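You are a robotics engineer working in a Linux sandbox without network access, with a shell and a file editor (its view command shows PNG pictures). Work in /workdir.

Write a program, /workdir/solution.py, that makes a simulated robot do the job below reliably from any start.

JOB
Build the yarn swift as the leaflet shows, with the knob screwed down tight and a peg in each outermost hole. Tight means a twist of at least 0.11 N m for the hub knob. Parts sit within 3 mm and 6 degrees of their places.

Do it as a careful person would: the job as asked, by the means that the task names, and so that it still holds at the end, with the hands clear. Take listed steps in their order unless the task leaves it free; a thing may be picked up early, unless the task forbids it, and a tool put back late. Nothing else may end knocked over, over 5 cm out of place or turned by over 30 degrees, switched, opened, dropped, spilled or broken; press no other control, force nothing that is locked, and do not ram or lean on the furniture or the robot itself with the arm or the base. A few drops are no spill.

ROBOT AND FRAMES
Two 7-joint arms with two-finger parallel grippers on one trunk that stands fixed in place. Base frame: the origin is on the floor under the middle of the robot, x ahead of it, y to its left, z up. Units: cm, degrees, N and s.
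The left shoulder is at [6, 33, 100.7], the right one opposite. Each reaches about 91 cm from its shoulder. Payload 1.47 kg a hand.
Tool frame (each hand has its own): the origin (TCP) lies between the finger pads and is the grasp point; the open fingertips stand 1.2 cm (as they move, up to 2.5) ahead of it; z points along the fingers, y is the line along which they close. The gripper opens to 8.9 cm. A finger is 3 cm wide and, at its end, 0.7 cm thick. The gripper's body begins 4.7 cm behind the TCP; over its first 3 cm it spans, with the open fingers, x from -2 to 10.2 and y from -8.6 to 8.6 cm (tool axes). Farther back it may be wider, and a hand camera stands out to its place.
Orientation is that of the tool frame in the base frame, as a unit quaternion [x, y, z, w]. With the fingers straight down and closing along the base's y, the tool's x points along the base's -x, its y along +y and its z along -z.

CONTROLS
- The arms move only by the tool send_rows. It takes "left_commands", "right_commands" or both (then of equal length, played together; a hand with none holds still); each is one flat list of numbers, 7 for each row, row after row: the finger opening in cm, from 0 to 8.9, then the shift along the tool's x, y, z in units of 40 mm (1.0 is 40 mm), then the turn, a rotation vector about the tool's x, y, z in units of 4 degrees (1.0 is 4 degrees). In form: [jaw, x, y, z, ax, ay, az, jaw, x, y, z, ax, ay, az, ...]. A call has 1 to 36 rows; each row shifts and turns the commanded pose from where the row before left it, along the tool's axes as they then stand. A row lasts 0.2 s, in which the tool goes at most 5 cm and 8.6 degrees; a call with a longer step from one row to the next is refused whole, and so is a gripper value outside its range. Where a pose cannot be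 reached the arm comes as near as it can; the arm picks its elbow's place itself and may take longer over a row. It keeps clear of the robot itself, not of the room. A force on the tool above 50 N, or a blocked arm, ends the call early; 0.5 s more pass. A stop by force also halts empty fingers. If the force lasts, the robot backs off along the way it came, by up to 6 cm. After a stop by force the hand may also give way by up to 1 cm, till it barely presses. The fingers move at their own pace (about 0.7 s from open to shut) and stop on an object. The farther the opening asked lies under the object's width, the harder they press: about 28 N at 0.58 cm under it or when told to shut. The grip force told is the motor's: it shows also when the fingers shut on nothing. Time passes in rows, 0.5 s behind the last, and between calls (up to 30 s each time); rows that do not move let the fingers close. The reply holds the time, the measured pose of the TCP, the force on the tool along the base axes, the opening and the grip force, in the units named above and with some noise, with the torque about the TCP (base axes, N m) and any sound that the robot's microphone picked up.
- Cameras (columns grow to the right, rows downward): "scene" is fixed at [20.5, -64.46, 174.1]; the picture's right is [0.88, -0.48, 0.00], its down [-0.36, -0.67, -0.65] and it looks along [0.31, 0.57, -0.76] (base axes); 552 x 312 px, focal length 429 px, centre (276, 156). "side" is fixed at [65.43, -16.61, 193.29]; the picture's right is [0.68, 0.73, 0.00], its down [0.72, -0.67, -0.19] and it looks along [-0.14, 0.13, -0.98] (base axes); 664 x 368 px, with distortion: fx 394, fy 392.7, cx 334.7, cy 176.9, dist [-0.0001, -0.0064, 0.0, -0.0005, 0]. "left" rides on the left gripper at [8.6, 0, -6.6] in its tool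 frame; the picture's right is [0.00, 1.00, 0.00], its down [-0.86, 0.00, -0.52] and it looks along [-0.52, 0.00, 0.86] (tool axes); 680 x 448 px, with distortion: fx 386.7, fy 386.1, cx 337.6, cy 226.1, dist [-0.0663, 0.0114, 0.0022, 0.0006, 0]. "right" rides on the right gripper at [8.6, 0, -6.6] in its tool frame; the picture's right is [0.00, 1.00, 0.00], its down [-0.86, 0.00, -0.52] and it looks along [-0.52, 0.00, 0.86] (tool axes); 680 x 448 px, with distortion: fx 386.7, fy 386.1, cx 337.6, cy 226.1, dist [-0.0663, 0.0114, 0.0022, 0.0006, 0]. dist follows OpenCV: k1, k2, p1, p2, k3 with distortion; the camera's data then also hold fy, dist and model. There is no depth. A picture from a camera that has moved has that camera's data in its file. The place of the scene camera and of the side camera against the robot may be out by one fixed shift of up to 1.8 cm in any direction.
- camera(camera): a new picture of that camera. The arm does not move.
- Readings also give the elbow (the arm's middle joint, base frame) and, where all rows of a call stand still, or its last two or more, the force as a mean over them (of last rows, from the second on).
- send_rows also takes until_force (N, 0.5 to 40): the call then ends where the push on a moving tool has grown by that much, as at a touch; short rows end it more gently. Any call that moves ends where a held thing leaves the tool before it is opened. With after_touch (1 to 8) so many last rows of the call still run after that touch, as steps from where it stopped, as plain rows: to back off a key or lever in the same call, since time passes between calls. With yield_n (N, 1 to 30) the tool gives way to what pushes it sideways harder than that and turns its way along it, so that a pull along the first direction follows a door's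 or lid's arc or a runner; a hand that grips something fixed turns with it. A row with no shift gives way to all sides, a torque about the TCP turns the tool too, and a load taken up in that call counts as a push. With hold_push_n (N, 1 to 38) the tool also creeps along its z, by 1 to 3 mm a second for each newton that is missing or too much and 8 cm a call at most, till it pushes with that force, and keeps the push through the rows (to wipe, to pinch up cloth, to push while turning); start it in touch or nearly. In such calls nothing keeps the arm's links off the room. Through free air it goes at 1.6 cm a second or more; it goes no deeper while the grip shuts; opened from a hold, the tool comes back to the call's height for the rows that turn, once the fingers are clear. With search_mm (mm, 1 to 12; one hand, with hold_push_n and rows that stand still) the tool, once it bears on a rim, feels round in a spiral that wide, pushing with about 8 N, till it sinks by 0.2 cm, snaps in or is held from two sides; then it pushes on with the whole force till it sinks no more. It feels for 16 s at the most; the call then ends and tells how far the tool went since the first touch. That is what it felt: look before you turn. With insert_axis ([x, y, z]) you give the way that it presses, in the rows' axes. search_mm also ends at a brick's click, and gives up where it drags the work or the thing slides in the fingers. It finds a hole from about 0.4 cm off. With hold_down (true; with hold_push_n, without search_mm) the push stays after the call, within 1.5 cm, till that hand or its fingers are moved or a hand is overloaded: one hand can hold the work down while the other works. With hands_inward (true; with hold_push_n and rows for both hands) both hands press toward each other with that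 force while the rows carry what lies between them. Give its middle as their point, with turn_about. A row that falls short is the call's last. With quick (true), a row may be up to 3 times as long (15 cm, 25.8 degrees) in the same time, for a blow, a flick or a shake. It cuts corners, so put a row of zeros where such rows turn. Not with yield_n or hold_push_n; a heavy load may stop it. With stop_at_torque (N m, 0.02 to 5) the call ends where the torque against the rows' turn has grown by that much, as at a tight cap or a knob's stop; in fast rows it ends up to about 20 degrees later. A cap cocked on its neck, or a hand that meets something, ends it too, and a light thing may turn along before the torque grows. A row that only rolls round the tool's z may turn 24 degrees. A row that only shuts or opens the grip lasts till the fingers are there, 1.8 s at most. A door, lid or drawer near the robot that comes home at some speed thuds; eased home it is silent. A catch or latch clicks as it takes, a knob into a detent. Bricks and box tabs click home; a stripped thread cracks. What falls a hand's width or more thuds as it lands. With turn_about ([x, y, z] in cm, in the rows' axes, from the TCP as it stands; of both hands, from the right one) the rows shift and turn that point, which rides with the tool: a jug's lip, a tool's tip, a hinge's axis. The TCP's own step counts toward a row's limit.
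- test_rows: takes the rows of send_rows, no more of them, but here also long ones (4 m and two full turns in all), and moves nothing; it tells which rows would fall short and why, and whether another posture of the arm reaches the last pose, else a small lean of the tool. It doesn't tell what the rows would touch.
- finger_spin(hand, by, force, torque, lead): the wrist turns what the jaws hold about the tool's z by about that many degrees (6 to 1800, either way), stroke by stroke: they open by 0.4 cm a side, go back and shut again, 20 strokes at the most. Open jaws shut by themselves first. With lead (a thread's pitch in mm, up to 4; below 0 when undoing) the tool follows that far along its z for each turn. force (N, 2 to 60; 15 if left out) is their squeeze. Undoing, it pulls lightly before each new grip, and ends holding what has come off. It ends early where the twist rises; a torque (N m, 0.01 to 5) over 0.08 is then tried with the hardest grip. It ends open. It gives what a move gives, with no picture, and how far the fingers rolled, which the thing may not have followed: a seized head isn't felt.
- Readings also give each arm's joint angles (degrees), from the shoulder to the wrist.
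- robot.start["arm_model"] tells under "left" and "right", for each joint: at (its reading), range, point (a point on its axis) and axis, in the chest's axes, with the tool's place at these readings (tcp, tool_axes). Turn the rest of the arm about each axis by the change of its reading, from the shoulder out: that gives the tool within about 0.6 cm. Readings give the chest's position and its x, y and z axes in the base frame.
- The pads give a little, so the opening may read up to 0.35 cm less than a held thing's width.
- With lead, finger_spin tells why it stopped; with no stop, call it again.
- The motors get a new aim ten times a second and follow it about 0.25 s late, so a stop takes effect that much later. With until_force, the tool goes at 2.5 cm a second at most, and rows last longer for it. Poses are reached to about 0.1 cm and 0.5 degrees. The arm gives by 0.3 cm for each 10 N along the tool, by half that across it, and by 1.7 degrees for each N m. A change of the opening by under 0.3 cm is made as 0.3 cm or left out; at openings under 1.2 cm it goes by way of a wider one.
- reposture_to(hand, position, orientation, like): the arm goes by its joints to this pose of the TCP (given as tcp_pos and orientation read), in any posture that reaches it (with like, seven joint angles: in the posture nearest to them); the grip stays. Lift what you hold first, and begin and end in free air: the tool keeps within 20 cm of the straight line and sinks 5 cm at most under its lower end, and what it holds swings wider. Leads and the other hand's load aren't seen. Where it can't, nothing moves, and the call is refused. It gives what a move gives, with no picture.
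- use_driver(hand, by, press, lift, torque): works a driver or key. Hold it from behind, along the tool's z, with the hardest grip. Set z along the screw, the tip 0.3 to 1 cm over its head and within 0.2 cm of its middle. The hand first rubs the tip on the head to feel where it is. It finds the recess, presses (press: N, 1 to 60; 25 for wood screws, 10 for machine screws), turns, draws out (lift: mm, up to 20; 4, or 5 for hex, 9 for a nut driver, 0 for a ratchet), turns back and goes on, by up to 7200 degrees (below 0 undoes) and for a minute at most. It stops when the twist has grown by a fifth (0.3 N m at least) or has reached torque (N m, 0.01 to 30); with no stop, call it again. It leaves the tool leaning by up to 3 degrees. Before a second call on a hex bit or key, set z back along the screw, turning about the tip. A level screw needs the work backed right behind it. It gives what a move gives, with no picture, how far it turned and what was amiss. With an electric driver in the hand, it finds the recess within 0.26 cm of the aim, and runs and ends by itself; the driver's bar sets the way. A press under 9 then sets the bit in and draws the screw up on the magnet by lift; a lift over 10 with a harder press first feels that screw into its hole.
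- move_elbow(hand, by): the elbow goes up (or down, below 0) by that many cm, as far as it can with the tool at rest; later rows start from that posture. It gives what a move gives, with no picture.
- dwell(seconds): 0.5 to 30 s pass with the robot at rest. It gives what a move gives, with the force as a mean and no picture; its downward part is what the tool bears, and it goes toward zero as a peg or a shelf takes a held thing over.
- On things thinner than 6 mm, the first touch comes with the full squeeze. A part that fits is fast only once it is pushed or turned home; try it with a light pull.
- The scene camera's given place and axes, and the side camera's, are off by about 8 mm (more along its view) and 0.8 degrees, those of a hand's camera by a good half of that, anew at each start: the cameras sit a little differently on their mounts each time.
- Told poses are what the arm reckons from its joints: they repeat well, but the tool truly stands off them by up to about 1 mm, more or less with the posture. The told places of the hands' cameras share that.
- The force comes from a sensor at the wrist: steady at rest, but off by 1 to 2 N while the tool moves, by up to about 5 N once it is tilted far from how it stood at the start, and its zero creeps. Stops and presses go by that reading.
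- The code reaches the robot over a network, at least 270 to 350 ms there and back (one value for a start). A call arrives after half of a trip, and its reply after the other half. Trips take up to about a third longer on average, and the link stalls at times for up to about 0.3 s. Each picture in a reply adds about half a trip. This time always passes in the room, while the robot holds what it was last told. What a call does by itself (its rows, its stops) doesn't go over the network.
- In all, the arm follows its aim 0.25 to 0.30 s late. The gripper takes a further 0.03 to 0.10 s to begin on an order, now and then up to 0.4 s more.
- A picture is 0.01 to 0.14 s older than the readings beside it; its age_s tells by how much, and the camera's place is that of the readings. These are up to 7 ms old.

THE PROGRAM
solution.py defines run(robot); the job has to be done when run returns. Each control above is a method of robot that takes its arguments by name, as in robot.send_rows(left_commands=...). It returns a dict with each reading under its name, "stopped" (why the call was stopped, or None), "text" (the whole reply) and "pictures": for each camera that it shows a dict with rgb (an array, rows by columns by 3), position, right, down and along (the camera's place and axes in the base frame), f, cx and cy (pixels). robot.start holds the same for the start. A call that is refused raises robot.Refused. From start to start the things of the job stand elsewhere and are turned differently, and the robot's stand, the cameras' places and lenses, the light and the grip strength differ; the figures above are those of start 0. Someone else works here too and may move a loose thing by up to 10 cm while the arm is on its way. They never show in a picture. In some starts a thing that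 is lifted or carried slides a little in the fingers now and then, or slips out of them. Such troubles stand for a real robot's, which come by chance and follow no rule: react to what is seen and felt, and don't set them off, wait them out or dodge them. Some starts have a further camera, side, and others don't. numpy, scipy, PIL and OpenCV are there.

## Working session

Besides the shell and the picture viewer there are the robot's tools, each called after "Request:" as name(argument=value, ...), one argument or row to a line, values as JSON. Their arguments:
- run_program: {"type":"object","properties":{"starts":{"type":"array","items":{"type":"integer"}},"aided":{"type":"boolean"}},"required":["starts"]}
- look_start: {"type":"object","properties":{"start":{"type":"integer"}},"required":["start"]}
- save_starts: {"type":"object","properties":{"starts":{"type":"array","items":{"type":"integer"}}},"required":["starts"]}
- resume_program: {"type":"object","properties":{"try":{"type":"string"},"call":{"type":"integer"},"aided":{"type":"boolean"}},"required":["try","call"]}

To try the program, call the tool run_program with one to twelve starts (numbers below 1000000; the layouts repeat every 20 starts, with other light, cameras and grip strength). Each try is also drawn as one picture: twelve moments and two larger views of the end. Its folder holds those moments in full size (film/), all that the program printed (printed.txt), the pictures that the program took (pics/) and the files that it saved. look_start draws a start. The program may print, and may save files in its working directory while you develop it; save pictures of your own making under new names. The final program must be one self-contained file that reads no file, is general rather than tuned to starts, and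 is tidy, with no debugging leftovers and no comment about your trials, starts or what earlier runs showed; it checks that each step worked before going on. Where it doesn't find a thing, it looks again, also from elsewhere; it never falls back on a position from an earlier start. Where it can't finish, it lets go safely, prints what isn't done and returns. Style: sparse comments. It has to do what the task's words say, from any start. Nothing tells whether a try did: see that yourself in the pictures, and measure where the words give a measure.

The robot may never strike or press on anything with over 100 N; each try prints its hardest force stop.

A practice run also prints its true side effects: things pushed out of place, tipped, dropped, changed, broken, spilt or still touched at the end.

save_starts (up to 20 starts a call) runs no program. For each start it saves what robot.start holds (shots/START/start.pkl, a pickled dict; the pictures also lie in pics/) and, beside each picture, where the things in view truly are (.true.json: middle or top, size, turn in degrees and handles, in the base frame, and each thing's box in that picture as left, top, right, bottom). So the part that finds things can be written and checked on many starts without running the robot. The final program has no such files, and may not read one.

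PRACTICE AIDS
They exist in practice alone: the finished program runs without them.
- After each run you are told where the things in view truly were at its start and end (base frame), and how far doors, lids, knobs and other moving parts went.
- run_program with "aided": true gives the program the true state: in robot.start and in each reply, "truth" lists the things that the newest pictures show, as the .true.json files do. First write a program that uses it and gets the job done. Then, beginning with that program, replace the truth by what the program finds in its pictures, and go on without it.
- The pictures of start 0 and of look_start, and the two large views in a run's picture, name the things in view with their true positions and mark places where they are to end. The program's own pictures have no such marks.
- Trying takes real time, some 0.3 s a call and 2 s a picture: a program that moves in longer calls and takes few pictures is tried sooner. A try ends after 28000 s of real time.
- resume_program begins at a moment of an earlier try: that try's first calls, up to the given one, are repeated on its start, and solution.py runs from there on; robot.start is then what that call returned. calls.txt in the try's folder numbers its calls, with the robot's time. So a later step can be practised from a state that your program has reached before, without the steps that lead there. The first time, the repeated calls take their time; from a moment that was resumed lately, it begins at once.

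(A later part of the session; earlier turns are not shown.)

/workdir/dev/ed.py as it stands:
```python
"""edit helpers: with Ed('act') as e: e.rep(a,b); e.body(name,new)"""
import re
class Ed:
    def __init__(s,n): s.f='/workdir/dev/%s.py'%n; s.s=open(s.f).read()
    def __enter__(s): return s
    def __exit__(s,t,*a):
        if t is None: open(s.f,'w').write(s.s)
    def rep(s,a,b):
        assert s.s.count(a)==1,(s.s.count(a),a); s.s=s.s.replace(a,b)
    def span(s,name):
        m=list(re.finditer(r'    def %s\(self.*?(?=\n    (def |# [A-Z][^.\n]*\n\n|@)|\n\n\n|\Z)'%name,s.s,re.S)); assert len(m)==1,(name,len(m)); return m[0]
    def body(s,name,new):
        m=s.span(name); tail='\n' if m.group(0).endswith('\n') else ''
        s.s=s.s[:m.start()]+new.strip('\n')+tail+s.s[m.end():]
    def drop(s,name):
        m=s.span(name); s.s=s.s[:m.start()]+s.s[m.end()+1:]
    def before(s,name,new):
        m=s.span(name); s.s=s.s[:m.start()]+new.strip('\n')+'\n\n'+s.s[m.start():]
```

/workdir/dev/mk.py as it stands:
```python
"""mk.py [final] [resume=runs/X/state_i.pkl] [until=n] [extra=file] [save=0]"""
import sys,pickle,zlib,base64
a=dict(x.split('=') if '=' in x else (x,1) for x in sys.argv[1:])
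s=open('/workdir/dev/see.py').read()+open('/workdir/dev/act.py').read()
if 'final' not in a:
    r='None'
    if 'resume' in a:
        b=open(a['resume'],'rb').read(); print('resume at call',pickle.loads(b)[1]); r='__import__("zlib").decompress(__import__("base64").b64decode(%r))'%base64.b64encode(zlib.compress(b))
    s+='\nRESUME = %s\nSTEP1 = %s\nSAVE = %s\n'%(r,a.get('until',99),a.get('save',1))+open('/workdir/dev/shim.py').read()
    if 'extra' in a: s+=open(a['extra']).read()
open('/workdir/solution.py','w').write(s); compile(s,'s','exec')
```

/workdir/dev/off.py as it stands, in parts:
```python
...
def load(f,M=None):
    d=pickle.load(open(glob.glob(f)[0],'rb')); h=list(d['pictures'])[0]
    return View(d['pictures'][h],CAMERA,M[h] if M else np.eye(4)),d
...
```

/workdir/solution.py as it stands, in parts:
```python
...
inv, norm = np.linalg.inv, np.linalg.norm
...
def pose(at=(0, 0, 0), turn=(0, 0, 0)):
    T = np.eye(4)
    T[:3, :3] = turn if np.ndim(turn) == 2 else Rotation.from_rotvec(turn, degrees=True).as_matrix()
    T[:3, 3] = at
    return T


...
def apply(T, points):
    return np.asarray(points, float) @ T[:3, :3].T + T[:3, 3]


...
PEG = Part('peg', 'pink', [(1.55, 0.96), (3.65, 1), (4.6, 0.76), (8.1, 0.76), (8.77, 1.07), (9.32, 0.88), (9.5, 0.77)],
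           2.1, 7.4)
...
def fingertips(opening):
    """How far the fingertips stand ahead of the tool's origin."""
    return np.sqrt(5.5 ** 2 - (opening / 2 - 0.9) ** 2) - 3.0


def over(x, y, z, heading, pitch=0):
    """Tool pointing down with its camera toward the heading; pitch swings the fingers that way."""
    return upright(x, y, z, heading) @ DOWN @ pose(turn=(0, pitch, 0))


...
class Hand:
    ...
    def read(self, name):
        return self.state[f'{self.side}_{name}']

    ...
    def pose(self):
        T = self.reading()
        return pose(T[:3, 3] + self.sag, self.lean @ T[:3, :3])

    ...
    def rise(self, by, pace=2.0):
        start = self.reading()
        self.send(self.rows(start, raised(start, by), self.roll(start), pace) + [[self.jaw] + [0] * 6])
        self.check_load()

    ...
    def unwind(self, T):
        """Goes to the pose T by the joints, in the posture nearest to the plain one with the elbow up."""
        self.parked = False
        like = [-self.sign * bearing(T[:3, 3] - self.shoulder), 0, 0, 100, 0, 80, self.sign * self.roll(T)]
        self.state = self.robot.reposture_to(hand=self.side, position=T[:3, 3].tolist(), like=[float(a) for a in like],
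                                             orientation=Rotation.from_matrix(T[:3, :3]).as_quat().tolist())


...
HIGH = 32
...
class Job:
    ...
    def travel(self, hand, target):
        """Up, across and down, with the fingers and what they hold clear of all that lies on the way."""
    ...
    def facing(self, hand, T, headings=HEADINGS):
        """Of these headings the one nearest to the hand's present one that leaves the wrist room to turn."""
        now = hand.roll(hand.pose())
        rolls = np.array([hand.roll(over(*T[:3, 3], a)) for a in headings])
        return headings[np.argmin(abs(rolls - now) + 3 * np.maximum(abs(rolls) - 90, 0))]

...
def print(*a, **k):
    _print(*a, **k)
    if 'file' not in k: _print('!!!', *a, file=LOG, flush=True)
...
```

Request:
run_program(
  starts=[13],
  aided=true,
)

```text
start 13: the program ran to its end; ended at 139 s after 44 calls; force stops 0; side effects: none; picture: runs/027_start13/film.png
truly, at the start (base frame, cm): swift foot middle [43.9, -3.1, 79.5], turned 61.0 degrees; hub spacer middle [65.4, -18.1, 76.4], turned 25.0 degrees; slip washer middle [42.0, -32.8, 76.3], turned 90.0 degrees; swift arm middle [49.3, 18.7, 76.2], turned 173.0 degrees; swift arm middle [51.6, 33.2, 76.2], turned -180.0 degrees; skein peg middle [51.5, -24.8, 80.1], turned 90.0 degrees; skein peg middle [59.5, -24.7, 80.1], turned 90.0 degrees; skein peg middle [51.5, -32.8, 80.1], turned 90.0 degrees; skein peg middle [59.5, -32.7, 80.1], turned 90.0 degrees; hub knob middle [36.4, 9.0, 76.5], turned 163.0 degrees; swift project board middle [51.3, 0.2, 75.4], turned -90.0 degrees
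truly, at the end (base frame, cm): swift foot middle [43.9, -3.1, 79.5], turned 61.0 degrees; hub spacer middle [65.4, -18.1, 76.4], turned 25.0 degrees; slip washer middle [42.0, -32.8, 76.3], turned 90.0 degrees; swift arm middle [49.3, 18.7, 76.2], turned 173.0 degrees; swift arm middle [51.6, 33.2, 76.2], turned -180.0 degrees; skein peg middle [51.5, -24.8, 80.1], turned 90.0 degrees; skein peg middle [59.5, -24.7, 80.1], turned 90.0 degrees; skein peg middle [51.5, -32.8, 80.1], turned 90.0 degrees; skein peg middle [59.5, -32.7, 80.1], turned 90.0 degrees; hub knob middle [36.4, 9.0, 76.5], turned 163.0 degrees
left 15 -80 ok 3.9 [61, -30, -36, 154, 106, 51, 39]
left 15 -40 ok 3.1 [61, -30, -36, 154, 106, 51, 39]
left 15 0 ok 3.1 [61, -30, -36, 154, 106, 51, 39]
left 15 40 ok 3.1 [61, -30, -37, 154, 106, 52, 39]
left 15 80 ok 3.1 [61, -30, -36, 155, 106, 51, 39]
left 30 -80 ok 3.3 [61, -30, -36, 154, 105, 51, 39]
left 30 -40 ok 3.1 [61, -30, -36, 154, 106, 51, 39]
left 30 0 ok 3.1 [61, -30, -36, 154, 106, 51, 39]
left 30 40 ok 3.1 [61, -30, -36, 154, 106, 51, 39]
left 30 80 ok 3.1 [61, -30, -36, 154, 106, 51, 39]
right 15 -80 ok 3.1 [61, -30, -36, 154, 106, 51, 39]
right 15 -40 ok 3.1 [61, -30, -36, 154, 106, 51, 39]
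right 15 0 ok 3.1 [61, -30, -36, 154, 106, 51, 39]
right 15 40 ok 3.1 [61, -30, -36, 154, 106, 51, 39]
right 15 80 ok 3.0 [61, -30, -36, 154, 106, 51, 39]
right 30 -80 ok 3.3 [60, -30, -36, 154, 106, 51, 39]
right 30 -40 ok 3.1 [60, -30, -36, 154, 106, 51, 39]
right 30 0 ok 3.1 [61, -30, -36, 154, 106, 51, 39]
right 30 40 ok 3.1 [61, -30, -36, 154, 106, 51, 39]
right 30 80 ok 3.1 [61, -30, -36, 154, 106, 51, 39]
calls 44 clock 139 real 145
```

```bash
cd /workdir; python - <<'E'
import sys; sys.path.insert(0,'dev')
from ed import Ed
with Ed('act') as e:
    e.rep("""        self.travel(giver, shown @ inv(giver.held))
""","""        giver.rise(self.floor + HIGH - giver.pose()[2, 3], pace=3)
        giver.unwind(over(44, 20 * giver.sign, self.floor + HIGH, 0))
        self.travel(giver, shown @ inv(giver.held))
""")
    e.rep("""            grip = over(*apply(seat, (0, 0, PEG.grip - 1 + fingertips(PEG.width))), self.facing(hand, seat, lean + np.array([90, 270])))
""","""            heading = self.facing(hand, seat, lean + np.array([90, 270]))
            grip = over(*apply(seat, (0, 0, PEG.grip - 1 + fingertips(PEG.width))), heading)
""")
E
cat > /tmp/t35.py <<'E'
import pickle,glob
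for run in ('026_start13','026_start2','026_start4'):
    out=[]
    for f in sorted(glob.glob(f'/workdir/runs/{run}/v_*.pkl')):
        d=pickle.load(open(f,'rb'))
        if d['where'] not in('overview','over_hub'): continue
        t={x['name']:x for x in d['truth']}
        k,ft=t.get('hub knob'),t.get('swift foot')
        if k and ft and k['centre'][2]>83: out.append((k['centre'][2],int((k['yaw']-ft['yaw'])%360)))
    print(run,[o for i,o in enumerate(out) if i==0 or o!=out[i-1]])
E
python /tmp/t35.py; grep -h 'finger' runs/026_*/log.txt | grep STOP | cut -c1-20,120-330 | head; python dev/mk.py final; awk 'length>125' solution.py | wc -l; awk '{print length}' solution.py | sort -n | tail -3; wc -l solution.py; python - <<'E'
import ast,re
s=open('/workdir/solution.py').read(); t=ast.parse(s)
names=[n.name for n in ast.walk(t) if isinstance(n,(ast.FunctionDef,ast.ClassDef))]+[x.id for n in t.body if isinstance(n,ast.Assign) for y in n.targets for x in ast.walk(y) if isinstance(x,ast.Name)]
print('unused',[n for n in names if len(re.findall(r'\b'+n+r'\b',s))<2])
print('attrs once',[a for a in set(re.findall(r'self\.(\w+)',s)) if len(re.findall(r'[.\s]'+a+r'\b',s))<2])
print([l.strip() for l in s.splitlines() if '#' in l])
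E
```

```text
026_start13 [(84.0, 277), (83.8, 99), (83.7, 109)]
026_start2 [(84.0, 187), (83.8, 12), (83.7, 13)]
026_start4 [(84.1, 30), (83.8, 212), (83.7, 212)]
  #359 972s finger lrolled': 377.0, 'strokes': 5} STOP the twist at the wrist rose to the torque asked for
  #269 733s finger lled': 366.0, 'strokes': 4} STOP the twist at the wrist rose to the torque asked for
  #334 926s finger rrolled': 352.0, 'strokes': 5} STOP the twist at the wrist rose to the torque asked for
5
126
127
128
1247 solution.py
unused ['run']
attrs once []
['# Geometry', '# The parts', '# Seeing', '# Moving', '# The job', '# What stands where', '# Getting about', '# Picking up', '# The fingers ride up over a flat part on the bare mat unless they start in touch with the mat.', '# Its outline is lost against the foot, but its hole tells whether it has moved.', '# The foot', '# Looking at the work', '# It does not show against the foot, so the fingers feel for it.', '# Putting on', '# The pegs', '# The whole']
```

Request:
run_program(
  starts=[20,21,22,23,24,25,26,27,28,29,30,31],
)

```text
start 20: the program ran to its end; ended at 748 s after 291 calls; force stops 0; side effects: none; picture: runs/028_start20/film.png
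truly, at the start (base frame, cm): swift foot middle [57.8, 19.4, 79.5], turned -76.0 degrees; hub spacer middle [63.2, -34.9, 76.4], turned -149.0 degrees; slip washer middle [47.0, -27.0, 76.3], turned 90.0 degrees; swift arm middle [57.0, 31.0, 76.2], turned -180.0 degrees; swift arm middle [57.0, 39.0, 76.2], turned -180.0 degrees; skein peg middle [56.5, -19.0, 80.1], turned 90.0 degrees; skein peg middle [64.5, -19.0, 80.1], turned 90.0 degrees; skein peg middle [56.5, -27.0, 80.1], turned 90.0 degrees; skein peg middle [64.5, -27.0, 80.1], turned 90.0 degrees; hub knob middle [42.0, -19.0, 76.5], turned 88.0 degrees; swift project board middle [56.5, 6.0, 75.4], turned -90.0 degrees
truly, at the end (base frame, cm): swift foot middle [48.9, 0.3, 79.5], turned -105.0 degrees; hub spacer middle [48.9, 0.3, 79.0], turned -118.0 degrees; slip washer middle [48.9, 0.3, 80.3], turned 49.0 degrees; swift arm middle [49.0, 0.3, 81.4], turned 23.0 degrees; swift arm middle [48.9, 0.3, 81.4], turned 111.0 degrees; skein peg middle [34.7, -5.7, 85.5], turned -2.0 degrees; skein peg middle [63.3, 6.3, 85.5], turned 36.0 degrees; skein peg middle [54.6, -14.2, 85.5], turned 62.0 degrees; skein peg middle [43.3, 14.7, 85.5], turned 80.0 degrees; hub knob middle [48.9, 0.3, 83.7], turned 104.0 degrees
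The yarn swift is built.

start 21: the program ran to its end; ended at 743 s after 295 calls; force stops 0; side effects: none; picture: runs/028_start21/film.png
truly, at the start (base frame, cm): swift foot middle [40.1, 9.8, 79.5], turned -134.0 degrees; hub spacer middle [43.8, -20.9, 76.4], turned 132.0 degrees; slip washer middle [35.9, -13.0, 76.3], turned 90.0 degrees; swift arm middle [43.7, 42.0, 76.2], turned -1.0 degrees; swift arm middle [45.8, 53.0, 76.2], turned -180.0 degrees; skein peg middle [45.3, -5.0, 80.1], turned 90.0 degrees; skein peg middle [53.3, -5.0, 80.1], turned 90.0 degrees; skein peg middle [45.4, -13.0, 80.1], turned 90.0 degrees; skein peg middle [53.4, -13.0, 80.1], turned 90.0 degrees; hub knob middle [49.4, 30.9, 76.5], turned -163.0 degrees; swift project board middle [45.3, 20.0, 75.4], turned -90.0 degrees; yarn swift leaflet middle [80.5, 14.7, 87.3], turned -99.0 degrees
truly, at the end (base frame, cm): swift foot middle [37.0, 14.0, 79.5], turned -138.0 degrees; hub spacer middle [37.0, 14.0, 79.0], turned 164.0 degrees; slip washer middle [37.0, 14.0, 80.3], turned 164.0 degrees; swift arm middle [37.1, 14.1, 81.4], turned 78.0 degrees; swift arm middle [37.1, 14.1, 81.4], turned -14.0 degrees; skein peg middle [22.0, 17.7, 85.5], turned -119.0 degrees; skein peg middle [40.4, 29.2, 85.5], turned -158.0 degrees; skein peg middle [52.1, 10.4, 85.5], turned 125.0 degrees; skein peg middle [33.7, -1.1, 85.5], turned 33.0 degrees; hub knob middle [37.0, 14.0, 83.7], turned 172.0 degrees
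The yarn swift is built.

start 22: the program ran to its end; ended at 835 s after 327 calls; force stops 0; side effects: none; picture: runs/028_start22/film.png
truly, at the start (base frame, cm): swift foot middle [34.2, 3.3, 79.5], turned -32.0 degrees; hub spacer middle [54.2, 2.7, 76.4], turned -136.0 degrees; slip washer middle [35.8, -30.3, 76.3], turned 90.0 degrees; swift arm middle [46.2, 17.8, 76.2], turned 175.0 degrees; swift arm middle [45.4, 35.8, 76.2], turned -180.0 degrees; skein peg middle [45.2, -22.2, 80.1], turned 90.0 degrees; skein peg middle [53.2, -22.1, 80.1], turned 90.0 degrees; skein peg middle [45.3, -30.2, 80.1], turned 90.0 degrees; skein peg middle [53.3, -30.1, 80.1], turned 90.0 degrees; hub knob middle [36.2, -15.6, 76.5], turned -53.0 degrees; swift project board middle [45.1, 2.8, 75.4], turned -90.0 degrees; yarn swift leaflet middle [81.0, -2.5, 87.3], turned -88.0 degrees
truly, at the end (base frame, cm): swift foot middle [38.1, 2.7, 79.5], turned -40.0 degrees; hub spacer middle [38.1, 2.7, 79.0], turned -127.0 degrees; slip washer middle [38.1, 2.7, 80.3], turned 65.0 degrees; swift arm middle [38.2, 2.7, 81.4], turned 165.0 degrees; swift arm middle [38.2, 2.7, 81.4], turned 76.0 degrees; skein peg middle [53.1, -1.3, 85.5], turned 151.0 degrees; skein peg middle [41.9, 17.8, 85.5], turned -115.0 degrees; skein peg middle [23.2, 6.8, 85.5], turned -162.0 degrees; skein peg middle [34.4, -12.3, 85.5], turned 41.0 degrees; hub knob middle [38.1, 2.7, 83.7], turned -25.0 degrees
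Trying to put on the washer: the washer does not go onto the post
The yarn swift is built.

start 23: the program ran to its end; ended at 836 s after 320 calls; force stops 0; side effects: none; picture: runs/028_start23/film.png
truly, at the start (base frame, cm): swift foot middle [47.7, 14.0, 79.5], turned 9.0 degrees; hub spacer middle [28.3, 19.2, 76.4], turned 84.0 degrees; slip washer middle [31.9, -20.4, 76.3], turned 91.0 degrees; swift arm middle [41.2, 37.8, 76.2], turned -179.0 degrees; swift arm middle [41.1, 45.8, 76.2], turned -179.0 degrees; skein peg middle [41.3, -12.2, 80.1], turned 91.0 degrees; skein peg middle [49.3, -12.1, 80.1], turned 91.0 degrees; skein peg middle [41.4, -20.2, 80.1], turned 91.0 degrees; skein peg middle [49.4, -20.1, 80.1], turned 91.0 degrees; hub knob middle [23.3, -4.3, 76.5], turned 74.0 degrees; swift project board middle [41.0, 12.8, 75.4], turned -89.0 degrees; yarn swift leaflet middle [74.8, 5.8, 87.3], turned -92.0 degrees
truly, at the end (base frame, cm): swift foot middle [38.0, 10.1, 79.5], turned -24.0 degrees; hub spacer middle [38.1, 10.1, 79.0], turned 57.0 degrees; slip washer middle [38.0, 10.1, 80.3], turned 157.0 degrees; swift arm middle [38.1, 10.1, 81.4], turned 127.0 degrees; swift arm middle [38.1, 10.1, 81.4], turned 38.0 degrees; skein peg middle [25.9, 0.5, 85.5], turned -15.0 degrees; skein peg middle [47.4, -2.3, 85.5], turned 93.0 degrees; skein peg middle [50.2, 19.7, 85.5], turned 119.0 degrees; skein peg middle [28.7, 22.5, 85.5], turned 132.0 degrees; hub knob middle [38.0, 10.1, 83.7], turned 66.0 degrees
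Trying to stand the foot: the foot is not where it was
The yarn swift is built.

start 24: the program ran to its end; ended at 1006 s after 385 calls; force stops 0; side effects: none; picture: runs/028_start24/film.png
truly, at the start (base frame, cm): swift foot middle [45.0, 20.5, 79.5], turned -20.0 degrees; hub spacer middle [66.6, 5.5, 76.4], turned -97.0 degrees; slip washer middle [41.6, -20.0, 76.3], turned 90.0 degrees; swift arm middle [51.1, 38.1, 76.2], turned -180.0 degrees; swift arm middle [51.1, 46.1, 76.2], turned -180.0 degrees; skein peg middle [51.0, -11.9, 80.1], turned 90.0 degrees; skein peg middle [59.0, -11.8, 80.1], turned 90.0 degrees; skein peg middle [51.1, -19.9, 80.1], turned 90.0 degrees; skein peg middle [59.1, -19.8, 80.1], turned 90.0 degrees; hub knob middle [65.2, -11.1, 76.5], turned 142.0 degrees; swift project board middle [50.8, 13.1, 75.4], turned -90.0 degrees
truly, at the end (base frame, cm): swift foot middle [41.7, 15.2, 79.5], turned -43.0 degrees; hub spacer middle [41.8, 15.2, 79.0], turned -84.0 degrees; slip washer middle [41.7, 15.2, 80.3], turned 70.0 degrees; swift arm middle [41.8, 15.3, 81.4], turned 23.0 degrees; swift arm middle [41.8, 15.3, 81.4], turned -66.0 degrees; skein peg middle [27.5, 9.1, 85.5], turned -12.0 degrees; skein peg middle [35.6, 29.5, 85.5], turned -123.0 degrees; skein peg middle [56.0, 21.4, 85.5], turned 157.0 degrees; skein peg middle [48.0, 1.0, 85.5], turned -52.0 degrees; hub knob middle [41.7, 15.2, 83.7], turned 180.0 degrees
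Trying to screw down the knob: the right hand fell short of its pose (out of reach)
Trying to put in peg 4: the peg slipped out of the fingers
Trying to put in peg 4: the peg is not where it was
The yarn swift is built.

start 25: the program ran to its end; ended at 710 s after 279 calls; force stops 0; side effects: none; picture: runs/028_start25/film.png
truly, at the start (base frame, cm): swift foot middle [29.6, 10.3, 79.5], turned 95.0 degrees; hub spacer middle [31.4, -7.9, 76.4], turned -174.0 degrees; slip washer middle [31.9, -30.4, 76.3], turned 90.0 degrees; swift arm middle [38.7, 26.2, 76.2], turned 13.0 degrees; swift arm middle [41.7, 35.6, 76.2], turned -180.0 degrees; skein peg middle [41.3, -22.4, 80.1], turned 90.0 degrees; skein peg middle [49.3, -22.4, 80.1], turned 90.0 degrees; skein peg middle [41.4, -30.4, 80.1], turned 90.0 degrees; skein peg middle [49.4, -30.4, 80.1], turned 90.0 degrees; hub knob middle [46.6, -37.0, 76.5], turned -55.0 degrees; swift project board middle [41.3, 2.6, 75.4], turned -90.0 degrees; yarn swift leaflet middle [76.2, -5.3, 87.3], turned -82.0 degrees
truly, at the end (base frame, cm): swift foot middle [34.2, 9.8, 79.5], turned 88.0 degrees; hub spacer middle [34.2, 9.8, 79.0], turned -143.0 degrees; slip washer middle [34.2, 9.8, 80.3], turned 137.0 degrees; swift arm middle [34.3, 9.7, 81.4], turned -69.0 degrees; swift arm middle [34.3, 9.7, 81.4], turned 23.0 degrees; skein peg middle [39.9, -4.7, 85.5], turned 72.0 degrees; skein peg middle [19.9, 3.8, 85.5], turned -11.0 degrees; skein peg middle [48.6, 15.7, 85.5], turned -3.0 degrees; skein peg middle [28.6, 24.2, 85.5], turned 146.0 degrees; hub knob middle [34.2, 9.8, 83.7], turned 11.0 degrees
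The yarn swift is built.

start 26: the program ran to its end; ended at 713 s after 290 calls; force stops 0; side effects: none; picture: runs/028_start26/film.png
truly, at the start (base frame, cm): swift foot middle [52.4, -4.9, 79.5], turned -87.0 degrees; hub spacer middle [50.5, -37.4, 76.4], turned -102.0 degrees; slip washer middle [41.6, -32.3, 76.3], turned 90.0 degrees; swift arm middle [51.7, 25.7, 76.2], turned 180.0 degrees; swift arm middle [51.7, 33.7, 76.2], turned 180.0 degrees; skein peg middle [51.1, -24.3, 80.1], turned 90.0 degrees; skein peg middle [59.1, -24.3, 80.1], turned 90.0 degrees; skein peg middle [51.1, -32.3, 80.1], turned 90.0 degrees; skein peg middle [59.1, -32.3, 80.1], turned 90.0 degrees; hub knob middle [38.8, 9.5, 76.5], turned -130.0 degrees; swift project board middle [51.1, 0.7, 75.4], turned -90.0 degrees
truly, at the end (base frame, cm): swift foot middle [46.8, -2.4, 79.5], turned -97.0 degrees; slip washer middle [46.8, -2.4, 80.3], turned -177.0 degrees; swift arm middle [46.9, -2.5, 81.4], turned 115.0 degrees; swift arm middle [46.9, -2.5, 81.4], turned 26.0 degrees; skein peg middle [53.5, -16.5, 85.5], turned 65.0 degrees; skein peg middle [32.9, -9.2, 85.5], turned -9.0 degrees; skein peg middle [60.8, 4.3, 85.5], turned -5.0 degrees; skein peg middle [40.3, 11.5, 85.5], turned 91.0 degrees; hub knob middle [46.8, -2.4, 83.7], turned -151.0 degrees
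The yarn swift is built.

start 27: the program ran to its end; ended at 717 s after 277 calls; force stops 0; side effects: none; picture: runs/028_start27/film.png
truly, at the start (base frame, cm): swift foot middle [58.0, -0.6, 79.5], turned -9.0 degrees; hub spacer middle [38.1, 20.5, 76.4], turned 167.0 degrees; slip washer middle [41.7, -19.5, 76.3], turned 91.0 degrees; swift arm middle [49.2, 30.4, 76.2], turned -14.0 degrees; swift arm middle [50.8, 46.6, 76.2], turned -179.0 degrees; skein peg middle [51.1, -11.4, 80.1], turned 91.0 degrees; skein peg middle [59.1, -11.3, 80.1], turned 91.0 degrees; skein peg middle [51.2, -19.4, 80.1], turned 91.0 degrees; skein peg middle [59.2, -19.3, 80.1], turned 91.0 degrees; hub knob middle [54.2, -23.8, 76.5], turned 149.0 degrees; swift project board middle [50.8, 13.6, 75.4], turned -89.0 degrees
truly, at the end (base frame, cm): swift foot middle [42.6, 8.7, 79.5], turned 2.0 degrees; hub spacer middle [42.6, 8.7, 79.0], turned 163.0 degrees; slip washer middle [42.7, 8.8, 80.3], turned 65.0 degrees; swift arm middle [42.7, 8.8, 81.4], turned 79.0 degrees; swift arm middle [42.7, 8.8, 81.4], turned -12.0 degrees; skein peg middle [45.7, 24.0, 85.5], turned -120.0 degrees; skein peg middle [57.9, 5.4, 85.5], turned 123.0 degrees; skein peg middle [27.5, 12.1, 85.5], turned -118.0 degrees; skein peg middle [39.7, -6.5, 85.5], turned 28.0 degrees; hub knob middle [42.6, 8.7, 83.7], turned -150.0 degrees
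The yarn swift is built.

start 28: the program ran to its end; ended at 734 s after 294 calls; force stops 0; side effects: none; picture: runs/028_start28/film.png
truly, at the start (base frame, cm): swift foot middle [45.5, 17.7, 79.5], turned -118.0 degrees; hub spacer middle [53.1, -5.2, 76.4], turned -86.0 degrees; slip washer middle [46.4, -21.1, 76.3], turned 89.0 degrees; swift arm middle [63.3, 37.0, 76.2], turned 2.0 degrees; swift arm middle [57.1, 44.8, 76.2], turned 179.0 degrees; skein peg middle [56.0, -13.2, 80.1], turned 89.0 degrees; skein peg middle [64.0, -13.3, 80.1], turned 89.0 degrees; skein peg middle [55.9, -21.2, 80.1], turned 89.0 degrees; skein peg middle [63.9, -21.3, 80.1], turned 89.0 degrees; hub knob middle [59.0, -27.9, 76.5], turned -126.0 degrees; swift project board middle [56.2, 11.8, 75.4], turned -91.0 degrees
truly, at the end (base frame, cm): swift foot middle [46.9, 6.2, 79.5], turned -142.0 degrees; hub spacer middle [47.0, 6.3, 79.0], turned -86.0 degrees; slip washer middle [47.0, 6.3, 80.3], turned 4.0 degrees; swift arm middle [46.9, 6.2, 81.4], turned 155.0 degrees; swift arm middle [46.9, 6.2, 81.4], turned -113.0 degrees; skein peg middle [32.8, 12.7, 85.5], turned -60.0 degrees; skein peg middle [53.0, 20.5, 85.5], turned -164.0 degrees; skein peg middle [40.7, -8.0, 85.5], turned 25.0 degrees; skein peg middle [60.9, -0.4, 85.5], turned 115.0 degrees; hub knob middle [46.9, 6.2, 83.7], turned -91.0 degrees
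The yarn swift is built.

start 29: the program ran to its end; ended at 822 s after 312 calls; force stops 0; side effects: none; picture: runs/028_start29/film.png
truly, at the start (base frame, cm): swift foot middle [42.7, 26.8, 79.5], turned 126.0 degrees; hub spacer middle [33.4, 11.4, 76.4], turned -72.0 degrees; slip washer middle [32.0, -17.0, 76.3], turned 90.0 degrees; swift arm middle [42.0, 41.0, 76.2], turned -180.0 degrees; swift arm middle [42.0, 49.0, 76.2], turned -180.0 degrees; skein peg middle [41.5, -9.0, 80.1], turned 90.0 degrees; skein peg middle [49.5, -9.0, 80.1], turned 90.0 degrees; skein peg middle [41.5, -17.0, 80.1], turned 90.0 degrees; skein peg middle [49.5, -17.0, 80.1], turned 90.0 degrees; hub knob middle [55.4, -19.0, 76.5], turned -84.0 degrees; swift project board middle [41.5, 16.0, 75.4], turned -90.0 degrees; yarn swift leaflet middle [76.3, 10.3, 87.3], turned -91.0 degrees
truly, at the end (base frame, cm): swift foot middle [44.7, 11.5, 79.5], turned 107.0 degrees; hub spacer middle [44.8, 11.5, 79.0], turned -79.0 degrees; slip washer middle [44.8, 11.5, 80.3], turned 148.0 degrees; swift arm middle [44.7, 11.5, 81.4], turned -141.0 degrees; swift arm middle [44.7, 11.5, 81.4], turned -50.0 degrees; skein peg middle [54.8, -0.4, 85.5], turned -84.0 degrees; skein peg middle [32.6, 1.7, 85.5], turned -166.0 degrees; skein peg middle [56.8, 21.2, 85.5], turned -63.0 degrees; skein peg middle [34.7, 23.3, 85.5], turned 85.0 degrees; hub knob middle [44.7, 11.5, 83.7], turned -43.0 degrees
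Trying to put on the arm with the notch up: the arm with the notch up is not seen in the fingers
The yarn swift is built.

start 30: the program ran to its end; ended at 841 s after 313 calls; force stops 0; side effects: none; picture: runs/028_start30/film.png
truly, at the start (base frame, cm): swift foot middle [48.1, 8.3, 79.5], turned 137.0 degrees; hub spacer middle [61.5, -0.9, 76.4], turned -156.0 degrees; slip washer middle [47.3, -22.3, 76.3], turned 90.0 degrees; swift arm middle [56.3, 28.2, 76.2], turned -164.0 degrees; swift arm middle [56.7, 43.8, 76.2], turned -180.0 degrees; skein peg middle [56.7, -14.2, 80.1], turned 90.0 degrees; skein peg middle [64.7, -14.1, 80.1], turned 90.0 degrees; skein peg middle [56.8, -22.2, 80.1], turned 90.0 degrees; skein peg middle [64.8, -22.1, 80.1], turned 90.0 degrees; hub knob middle [59.7, -28.4, 76.5], turned -92.0 degrees; swift project board middle [56.5, 10.8, 75.4], turned -90.0 degrees
truly, at the end (base frame, cm): swift foot middle [47.9, 8.2, 79.5], turned 127.0 degrees; hub spacer middle [47.9, 8.2, 79.0], turned -136.0 degrees; slip washer middle [47.9, 8.2, 80.3], turned 44.0 degrees; swift arm middle [47.9, 8.1, 81.4], turned -35.0 degrees; swift arm middle [47.9, 8.1, 81.4], turned -124.0 degrees; skein peg middle [56.6, 21.0, 85.5], turned 168.0 degrees; skein peg middle [35.2, 16.9, 85.5], turned -41.0 degrees; skein peg middle [39.2, -4.7, 85.5], turned 23.0 degrees; skein peg middle [60.7, -0.7, 85.5], turned 111.0 degrees; hub knob middle [47.9, 8.2, 83.7], turned -50.0 degrees
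Trying to put on the spacer: the spacer slid in the fingers
The yarn swift is built.

start 31: the program ran to its end; ended at 818 s after 311 calls; force stops 0; side effects: none; picture: runs/028_start31/film.png
truly, at the start (base frame, cm): swift foot middle [32.3, 28.8, 79.5], turned 169.0 degrees; hub spacer middle [30.2, -4.1, 76.4], turned 63.0 degrees; slip washer middle [31.7, -18.5, 76.3], turned 90.0 degrees; swift arm middle [41.5, 39.6, 76.2], turned -180.0 degrees; swift arm middle [41.5, 47.6, 76.2], turned -180.0 degrees; skein peg middle [41.2, -10.4, 80.1], turned 90.0 degrees; skein peg middle [49.2, -10.4, 80.1], turned 90.0 degrees; skein peg middle [41.2, -18.4, 80.1], turned 90.0 degrees; skein peg middle [49.2, -18.4, 80.1], turned 90.0 degrees; hub knob middle [47.0, -27.5, 76.5], turned 61.0 degrees; swift project board middle [41.1, 14.6, 75.4], turned -90.0 degrees; yarn swift leaflet middle [74.3, 17.0, 87.3], turned -96.0 degrees
truly, at the end (base frame, cm): swift foot middle [34.0, 11.8, 79.5], turned 133.0 degrees; hub spacer middle [34.1, 11.8, 79.0], turned 63.0 degrees; slip washer middle [34.1, 11.8, 80.3], turned 135.0 degrees; swift arm middle [34.1, 11.8, 81.4], turned 165.0 degrees; swift arm middle [34.1, 11.8, 81.4], turned -104.0 degrees; skein peg middle [49.1, 7.8, 85.5], turned 155.0 degrees; skein peg middle [37.8, 26.9, 85.5], turned 145.0 degrees; skein peg middle [19.1, 15.8, 85.5], turned -175.0 degrees; hub knob middle [34.0, 11.8, 83.7], turned 129.0 degrees
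Trying to put on the arm with the notch up: the fingers met something on the way to the arm with the notch up
The yarn swift is built.
```

```bash
cd /workdir; cp solution.py old/final_v1.py; cp dev/act.py old/act_v1.py; cp dev/see.py old/see_v1.py; ls runs/028_start31 runs/028_start31/film; ls runs/028_start31/pics | tail -4; cat runs/028_start31/printed.txt | tail -5; python - <<'E'
import cv2,glob,numpy as np
ims=[]
for s in range(20,32):
    f=sorted(glob.glob(f'/workdir/runs/028_start{s}/pics/*.png'))[-1]
    im=cv2.resize(cv2.imread(f),(408,269),interpolation=cv2.INTER_AREA); cv2.putText(im,str(s),(3,16),0,.6,(0,0,255),2); ims.append(im)
cv2.imwrite('/workdir/v/a.jpg',np.vstack([np.hstack(ims[i:i+4]) for i in range(0,12,4)]),[1,90])
E
```

```text
runs/028_start31:
calls.txt
film
film.png
pics
printed.txt
solution.py

runs/028_start31/film:
00_0s.png
01_28s.png
02_64s.png
03_89s.png
04_117s.png
05_147s.png
06_199s.png
07_254s.png
08_328s.png
09_411s.png
10_670s.png
11_818s.png
350_right.json
350_right.png
354_right.json
354_right.png
Trying to put on the arm with the notch up: the fingers met something on the way to the arm with the notch up
The yarn swift is built.
```

View /workdir/v/a.jpg

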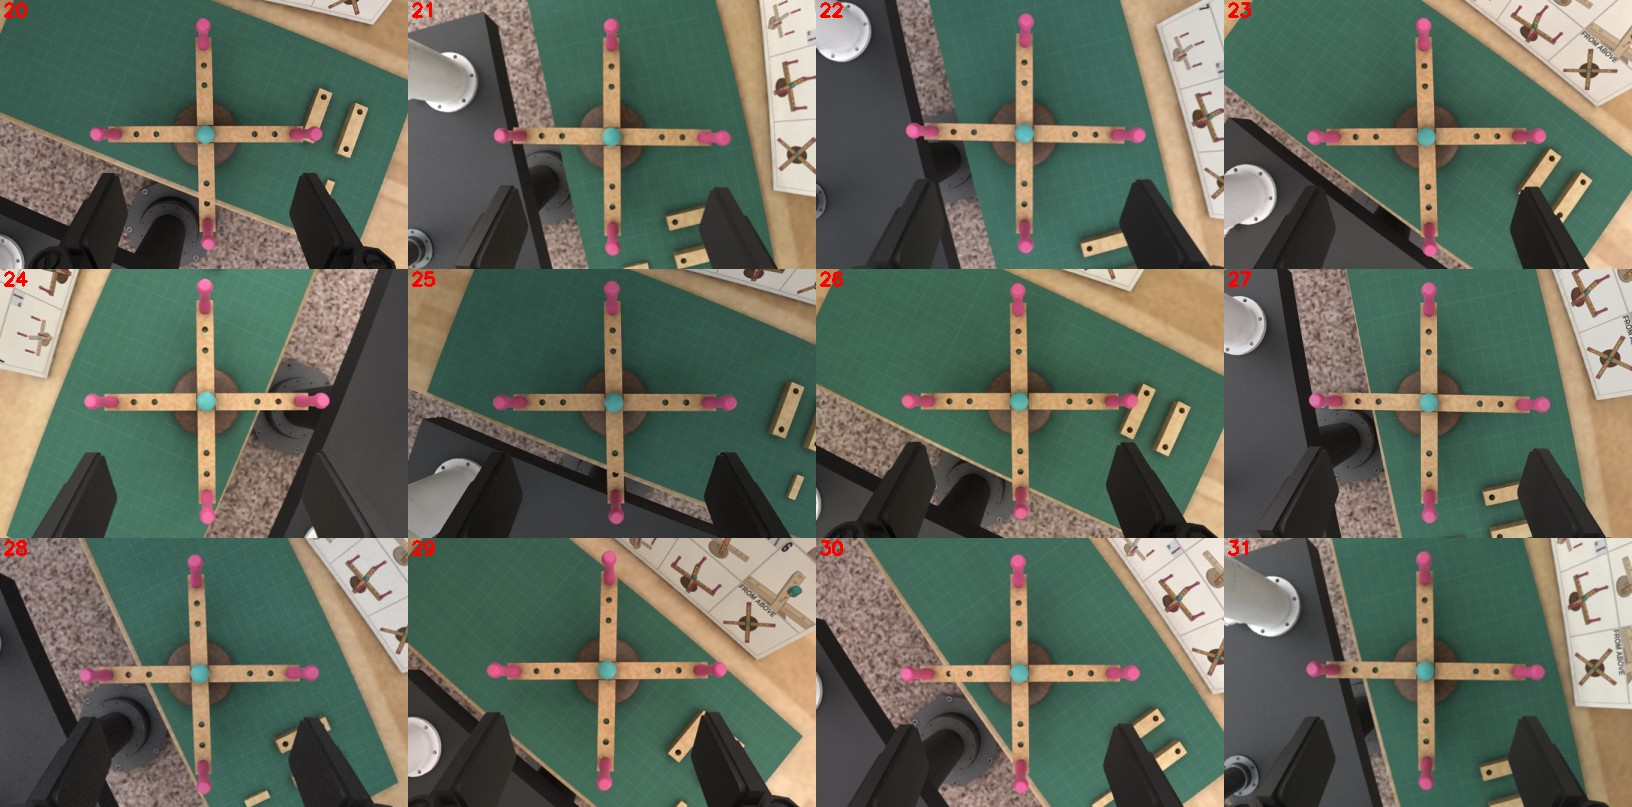

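View /workdir/runs/028_start31/film.png

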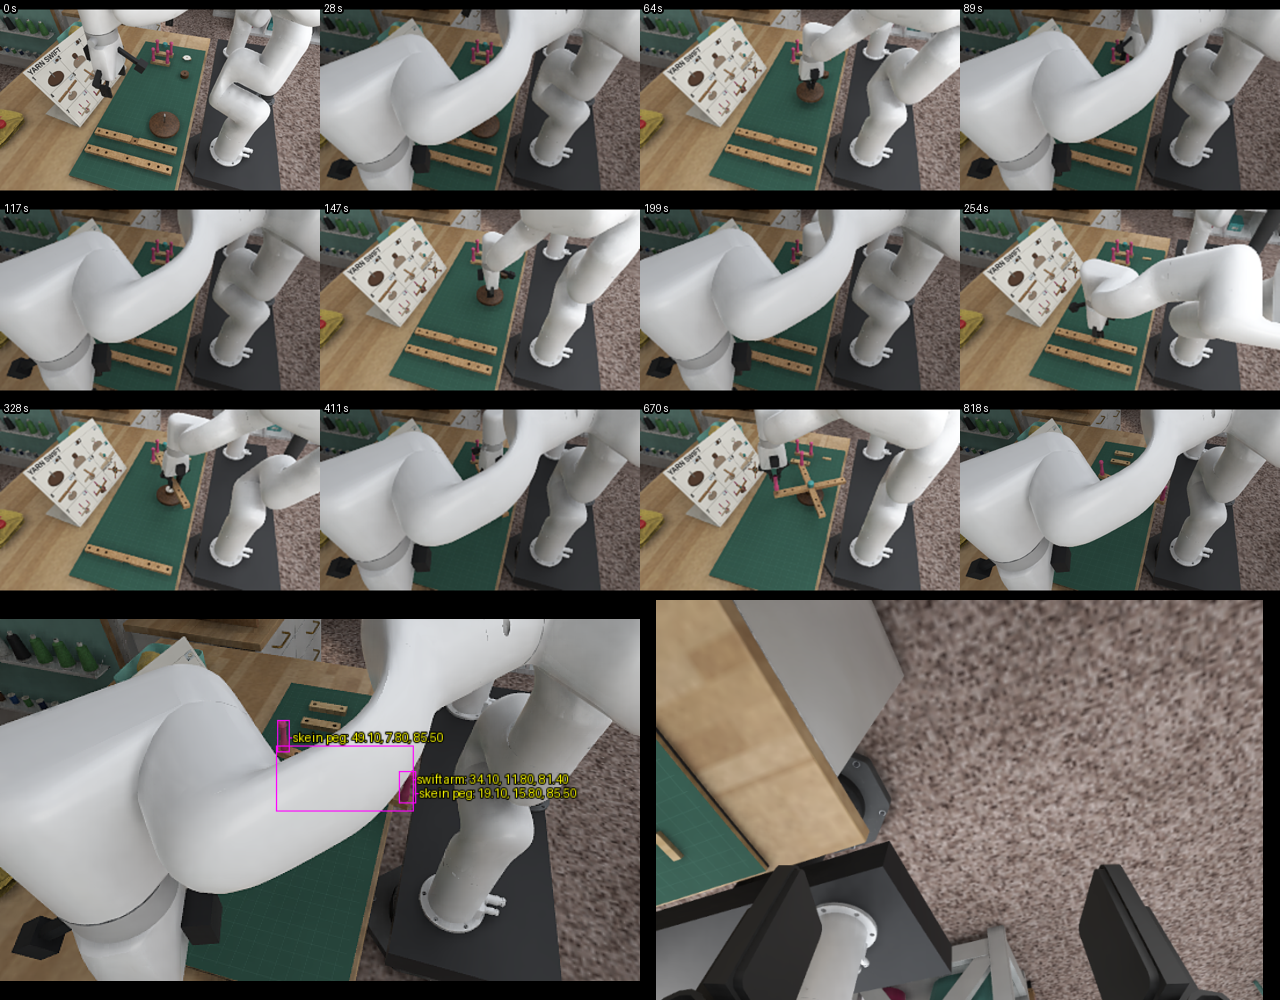

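```bash
cd /workdir; for s in 22 24 29 30 31; do echo "== $s"; grep -n reposture runs/028_start$s/calls.txt | awk '{print $1,$2}' | tr '\n' ';'; echo; done; sed -n '88,112p' runs/028_start22/calls.txt | awk '{printf "%s:%s:%s ",$1,$2,substr($4,1,4)}'; echo; ls runs/028_start22/pics/*.png | sed 's/.*\///' | sed -n '24,44p' | tr '\n' ' '; cat runs/028_start22/pics/$(ls runs/028_start22/pics | grep json | sed -n 30p) | head -c 600
```

```text
== 22
3:3 5.9;6:6 12.0;122:122 272.3;327:327 834.5;
== 24
3:3 6.2;6:6 13.4;163:163 376.8;298:298 807.2;324:324 872.5;347:347 930.1;349:349 935.1;361:361 958.2;385:385 1005.5;
== 29
3:3 7.3;6:6 13.8;130:130 297.1;312:312 821.7;
== 30
3:3 7.1;6:6 13.7;74:74 171.8;313:313 840.9;
== 31
3:3 7.2;6:6 13.2;119:119 269.4;311:311 818.0;
88:184.4:send 89:186.2:send 90:191.3:send 91:195.9:send 92:196.3:came 93:198.8:send 94:199.1:came 95:200.6:send 96:203.8:send 97:205.8:send 98:207.6:send 99:207.9:came 100:212.5:send 101:212.8:came 102:214.7:send 103:214.9:came 104:221.2:send 105:227.3:send 106:229.3:send 107:229.6:came 108:231.2:send 109:231.5:came 110:235.9:send 111:240.4:send 112:242.2:send 
077_left.png 080_left.png 086_left.png 088_left.png 094_left.png 097_left.png 099_left.png 101_left.png 108_left.png 116_right.png 118_right.png 124_right.png 126_right.png 128_right.png 133_right.png 135_right.png 140_right.png 153_right.png 155_right.png 159_left.png 161_left.png {"position": [33.12, -3.79, 93.71], "right": [-0.7642, 0.645, -0.0044], "down": [0.5506, 0.6559, 0.5163], "along": [0.3359, 0.3922, -0.8563], "f": 386.7, "cx": 337.6, "cy": 226.1, "fy": 386.1, "dist": [-0.0663, 0.0114, 0.0022, 0.0006, 0], "model": "radial", "age_s": 0.126}
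```

```bash
cd /workdir; cat > dev/fp.py <<'E'
"""fp.py cols scale run:call ... : sheet of the pictures of final-build tries (the last picture at or before each call)"""
import sys,glob,json,cv2,numpy as np
def pics(run):
    run=glob.glob('/workdir/runs/'+run)[0]
    calls=[int(l.split()[0]) for l in open(run+'/calls.txt') if l.split()[-1]=='camera']
    fs=[f for f in sorted(glob.glob(run+'/pics/*.png')) if '/000_' not in f]
    assert len(fs)==len(calls),(len(fs),len(calls)); return dict(zip(calls,fs))
if __name__=='__main__':
    cols,sc=int(sys.argv[1]),float(sys.argv[2]); ims=[]
    for a in sys.argv[3:]:
        run,c=a.split(':'); P=pics(run); k=max(x for x in P if x<=int(c))
        im=cv2.resize(cv2.imread(P[k]),None,fx=sc,fy=sc,interpolation=cv2.INTER_AREA); cv2.putText(im,f'{run[-2:]}:{k}',(3,14),0,.5,(0,0,255),1); ims.append(im)
        print(run,k,json.load(open(P[k][:-3]+'json'))['position'])
    while len(ims)%cols: ims.append(ims[0]*0)
    cv2.imwrite('/workdir/v/a.jpg',np.vstack([np.hstack(ims[i:i+cols]) for i in range(0,len(ims),cols)]),[1,90])
E
c(){ sed -n "$2,$3p" runs/028_start$1/calls.txt | awk '{printf "%s:%s:%s ",$1,$2,substr($4,1,4)}'; echo; }; c 22 112 122; c 24 152 163; c 29 118 130; c 31 108 119; python dev/fp.py 3 0.7 028_start22:99 028_start22:103 028_start22:109 028_start24:158 028_start24:162 028_start29:121 028_start29:128 028_start31:112 028_start31:117
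```

```text
112:242.2:send 113:242.6:came 114:247.4:send 115:251.4:send 116:253.3:send 117:257.8:send 118:262.5:send 119:264.2:send 120:266.1:send 121:268.6:send 122:272.3:repo 
152:345.2:send 153:348.5:send 154:350.0:send 155:352.1:send 156:352.5:came 157:357.1:send 158:361.0:send 159:365.7:send 160:367.0:send 161:369.0:send 162:371.4:send 163:376.8:repo 
118:270.0:send 119:271.9:send 120:272.2:came 121:277.2:send 122:277.6:came 123:279.4:send 124:279.9:came 125:284.6:send 126:289.3:send 127:290.6:send 128:292.6:send 129:295.2:send 130:297.1:repo 
108:247.4:send 109:248.8:send 110:249.1:came 111:254.2:send 112:254.7:came 113:256.4:send 114:256.9:came 115:258.7:send 116:261.5:send 117:262.8:send 118:265.5:send 119:269.4:repo 
028_start22 99 [27.86, -27.44, 87.87]
028_start22 103 [32.74, 8.79, 92.63]
028_start22 109 [32.8, 8.52, 92.71]
028_start24 156 [73.89, -11.11, 88.0]
028_start24 156 [73.89, -11.11, 88.0]
028_start29 120 [47.01, 40.91, 87.73]
028_start29 124 [47.89, 8.39, 94.31]
028_start31 112 [46.7, 39.02, 93.51]
028_start31 114 [46.51, 39.56, 93.73]
```

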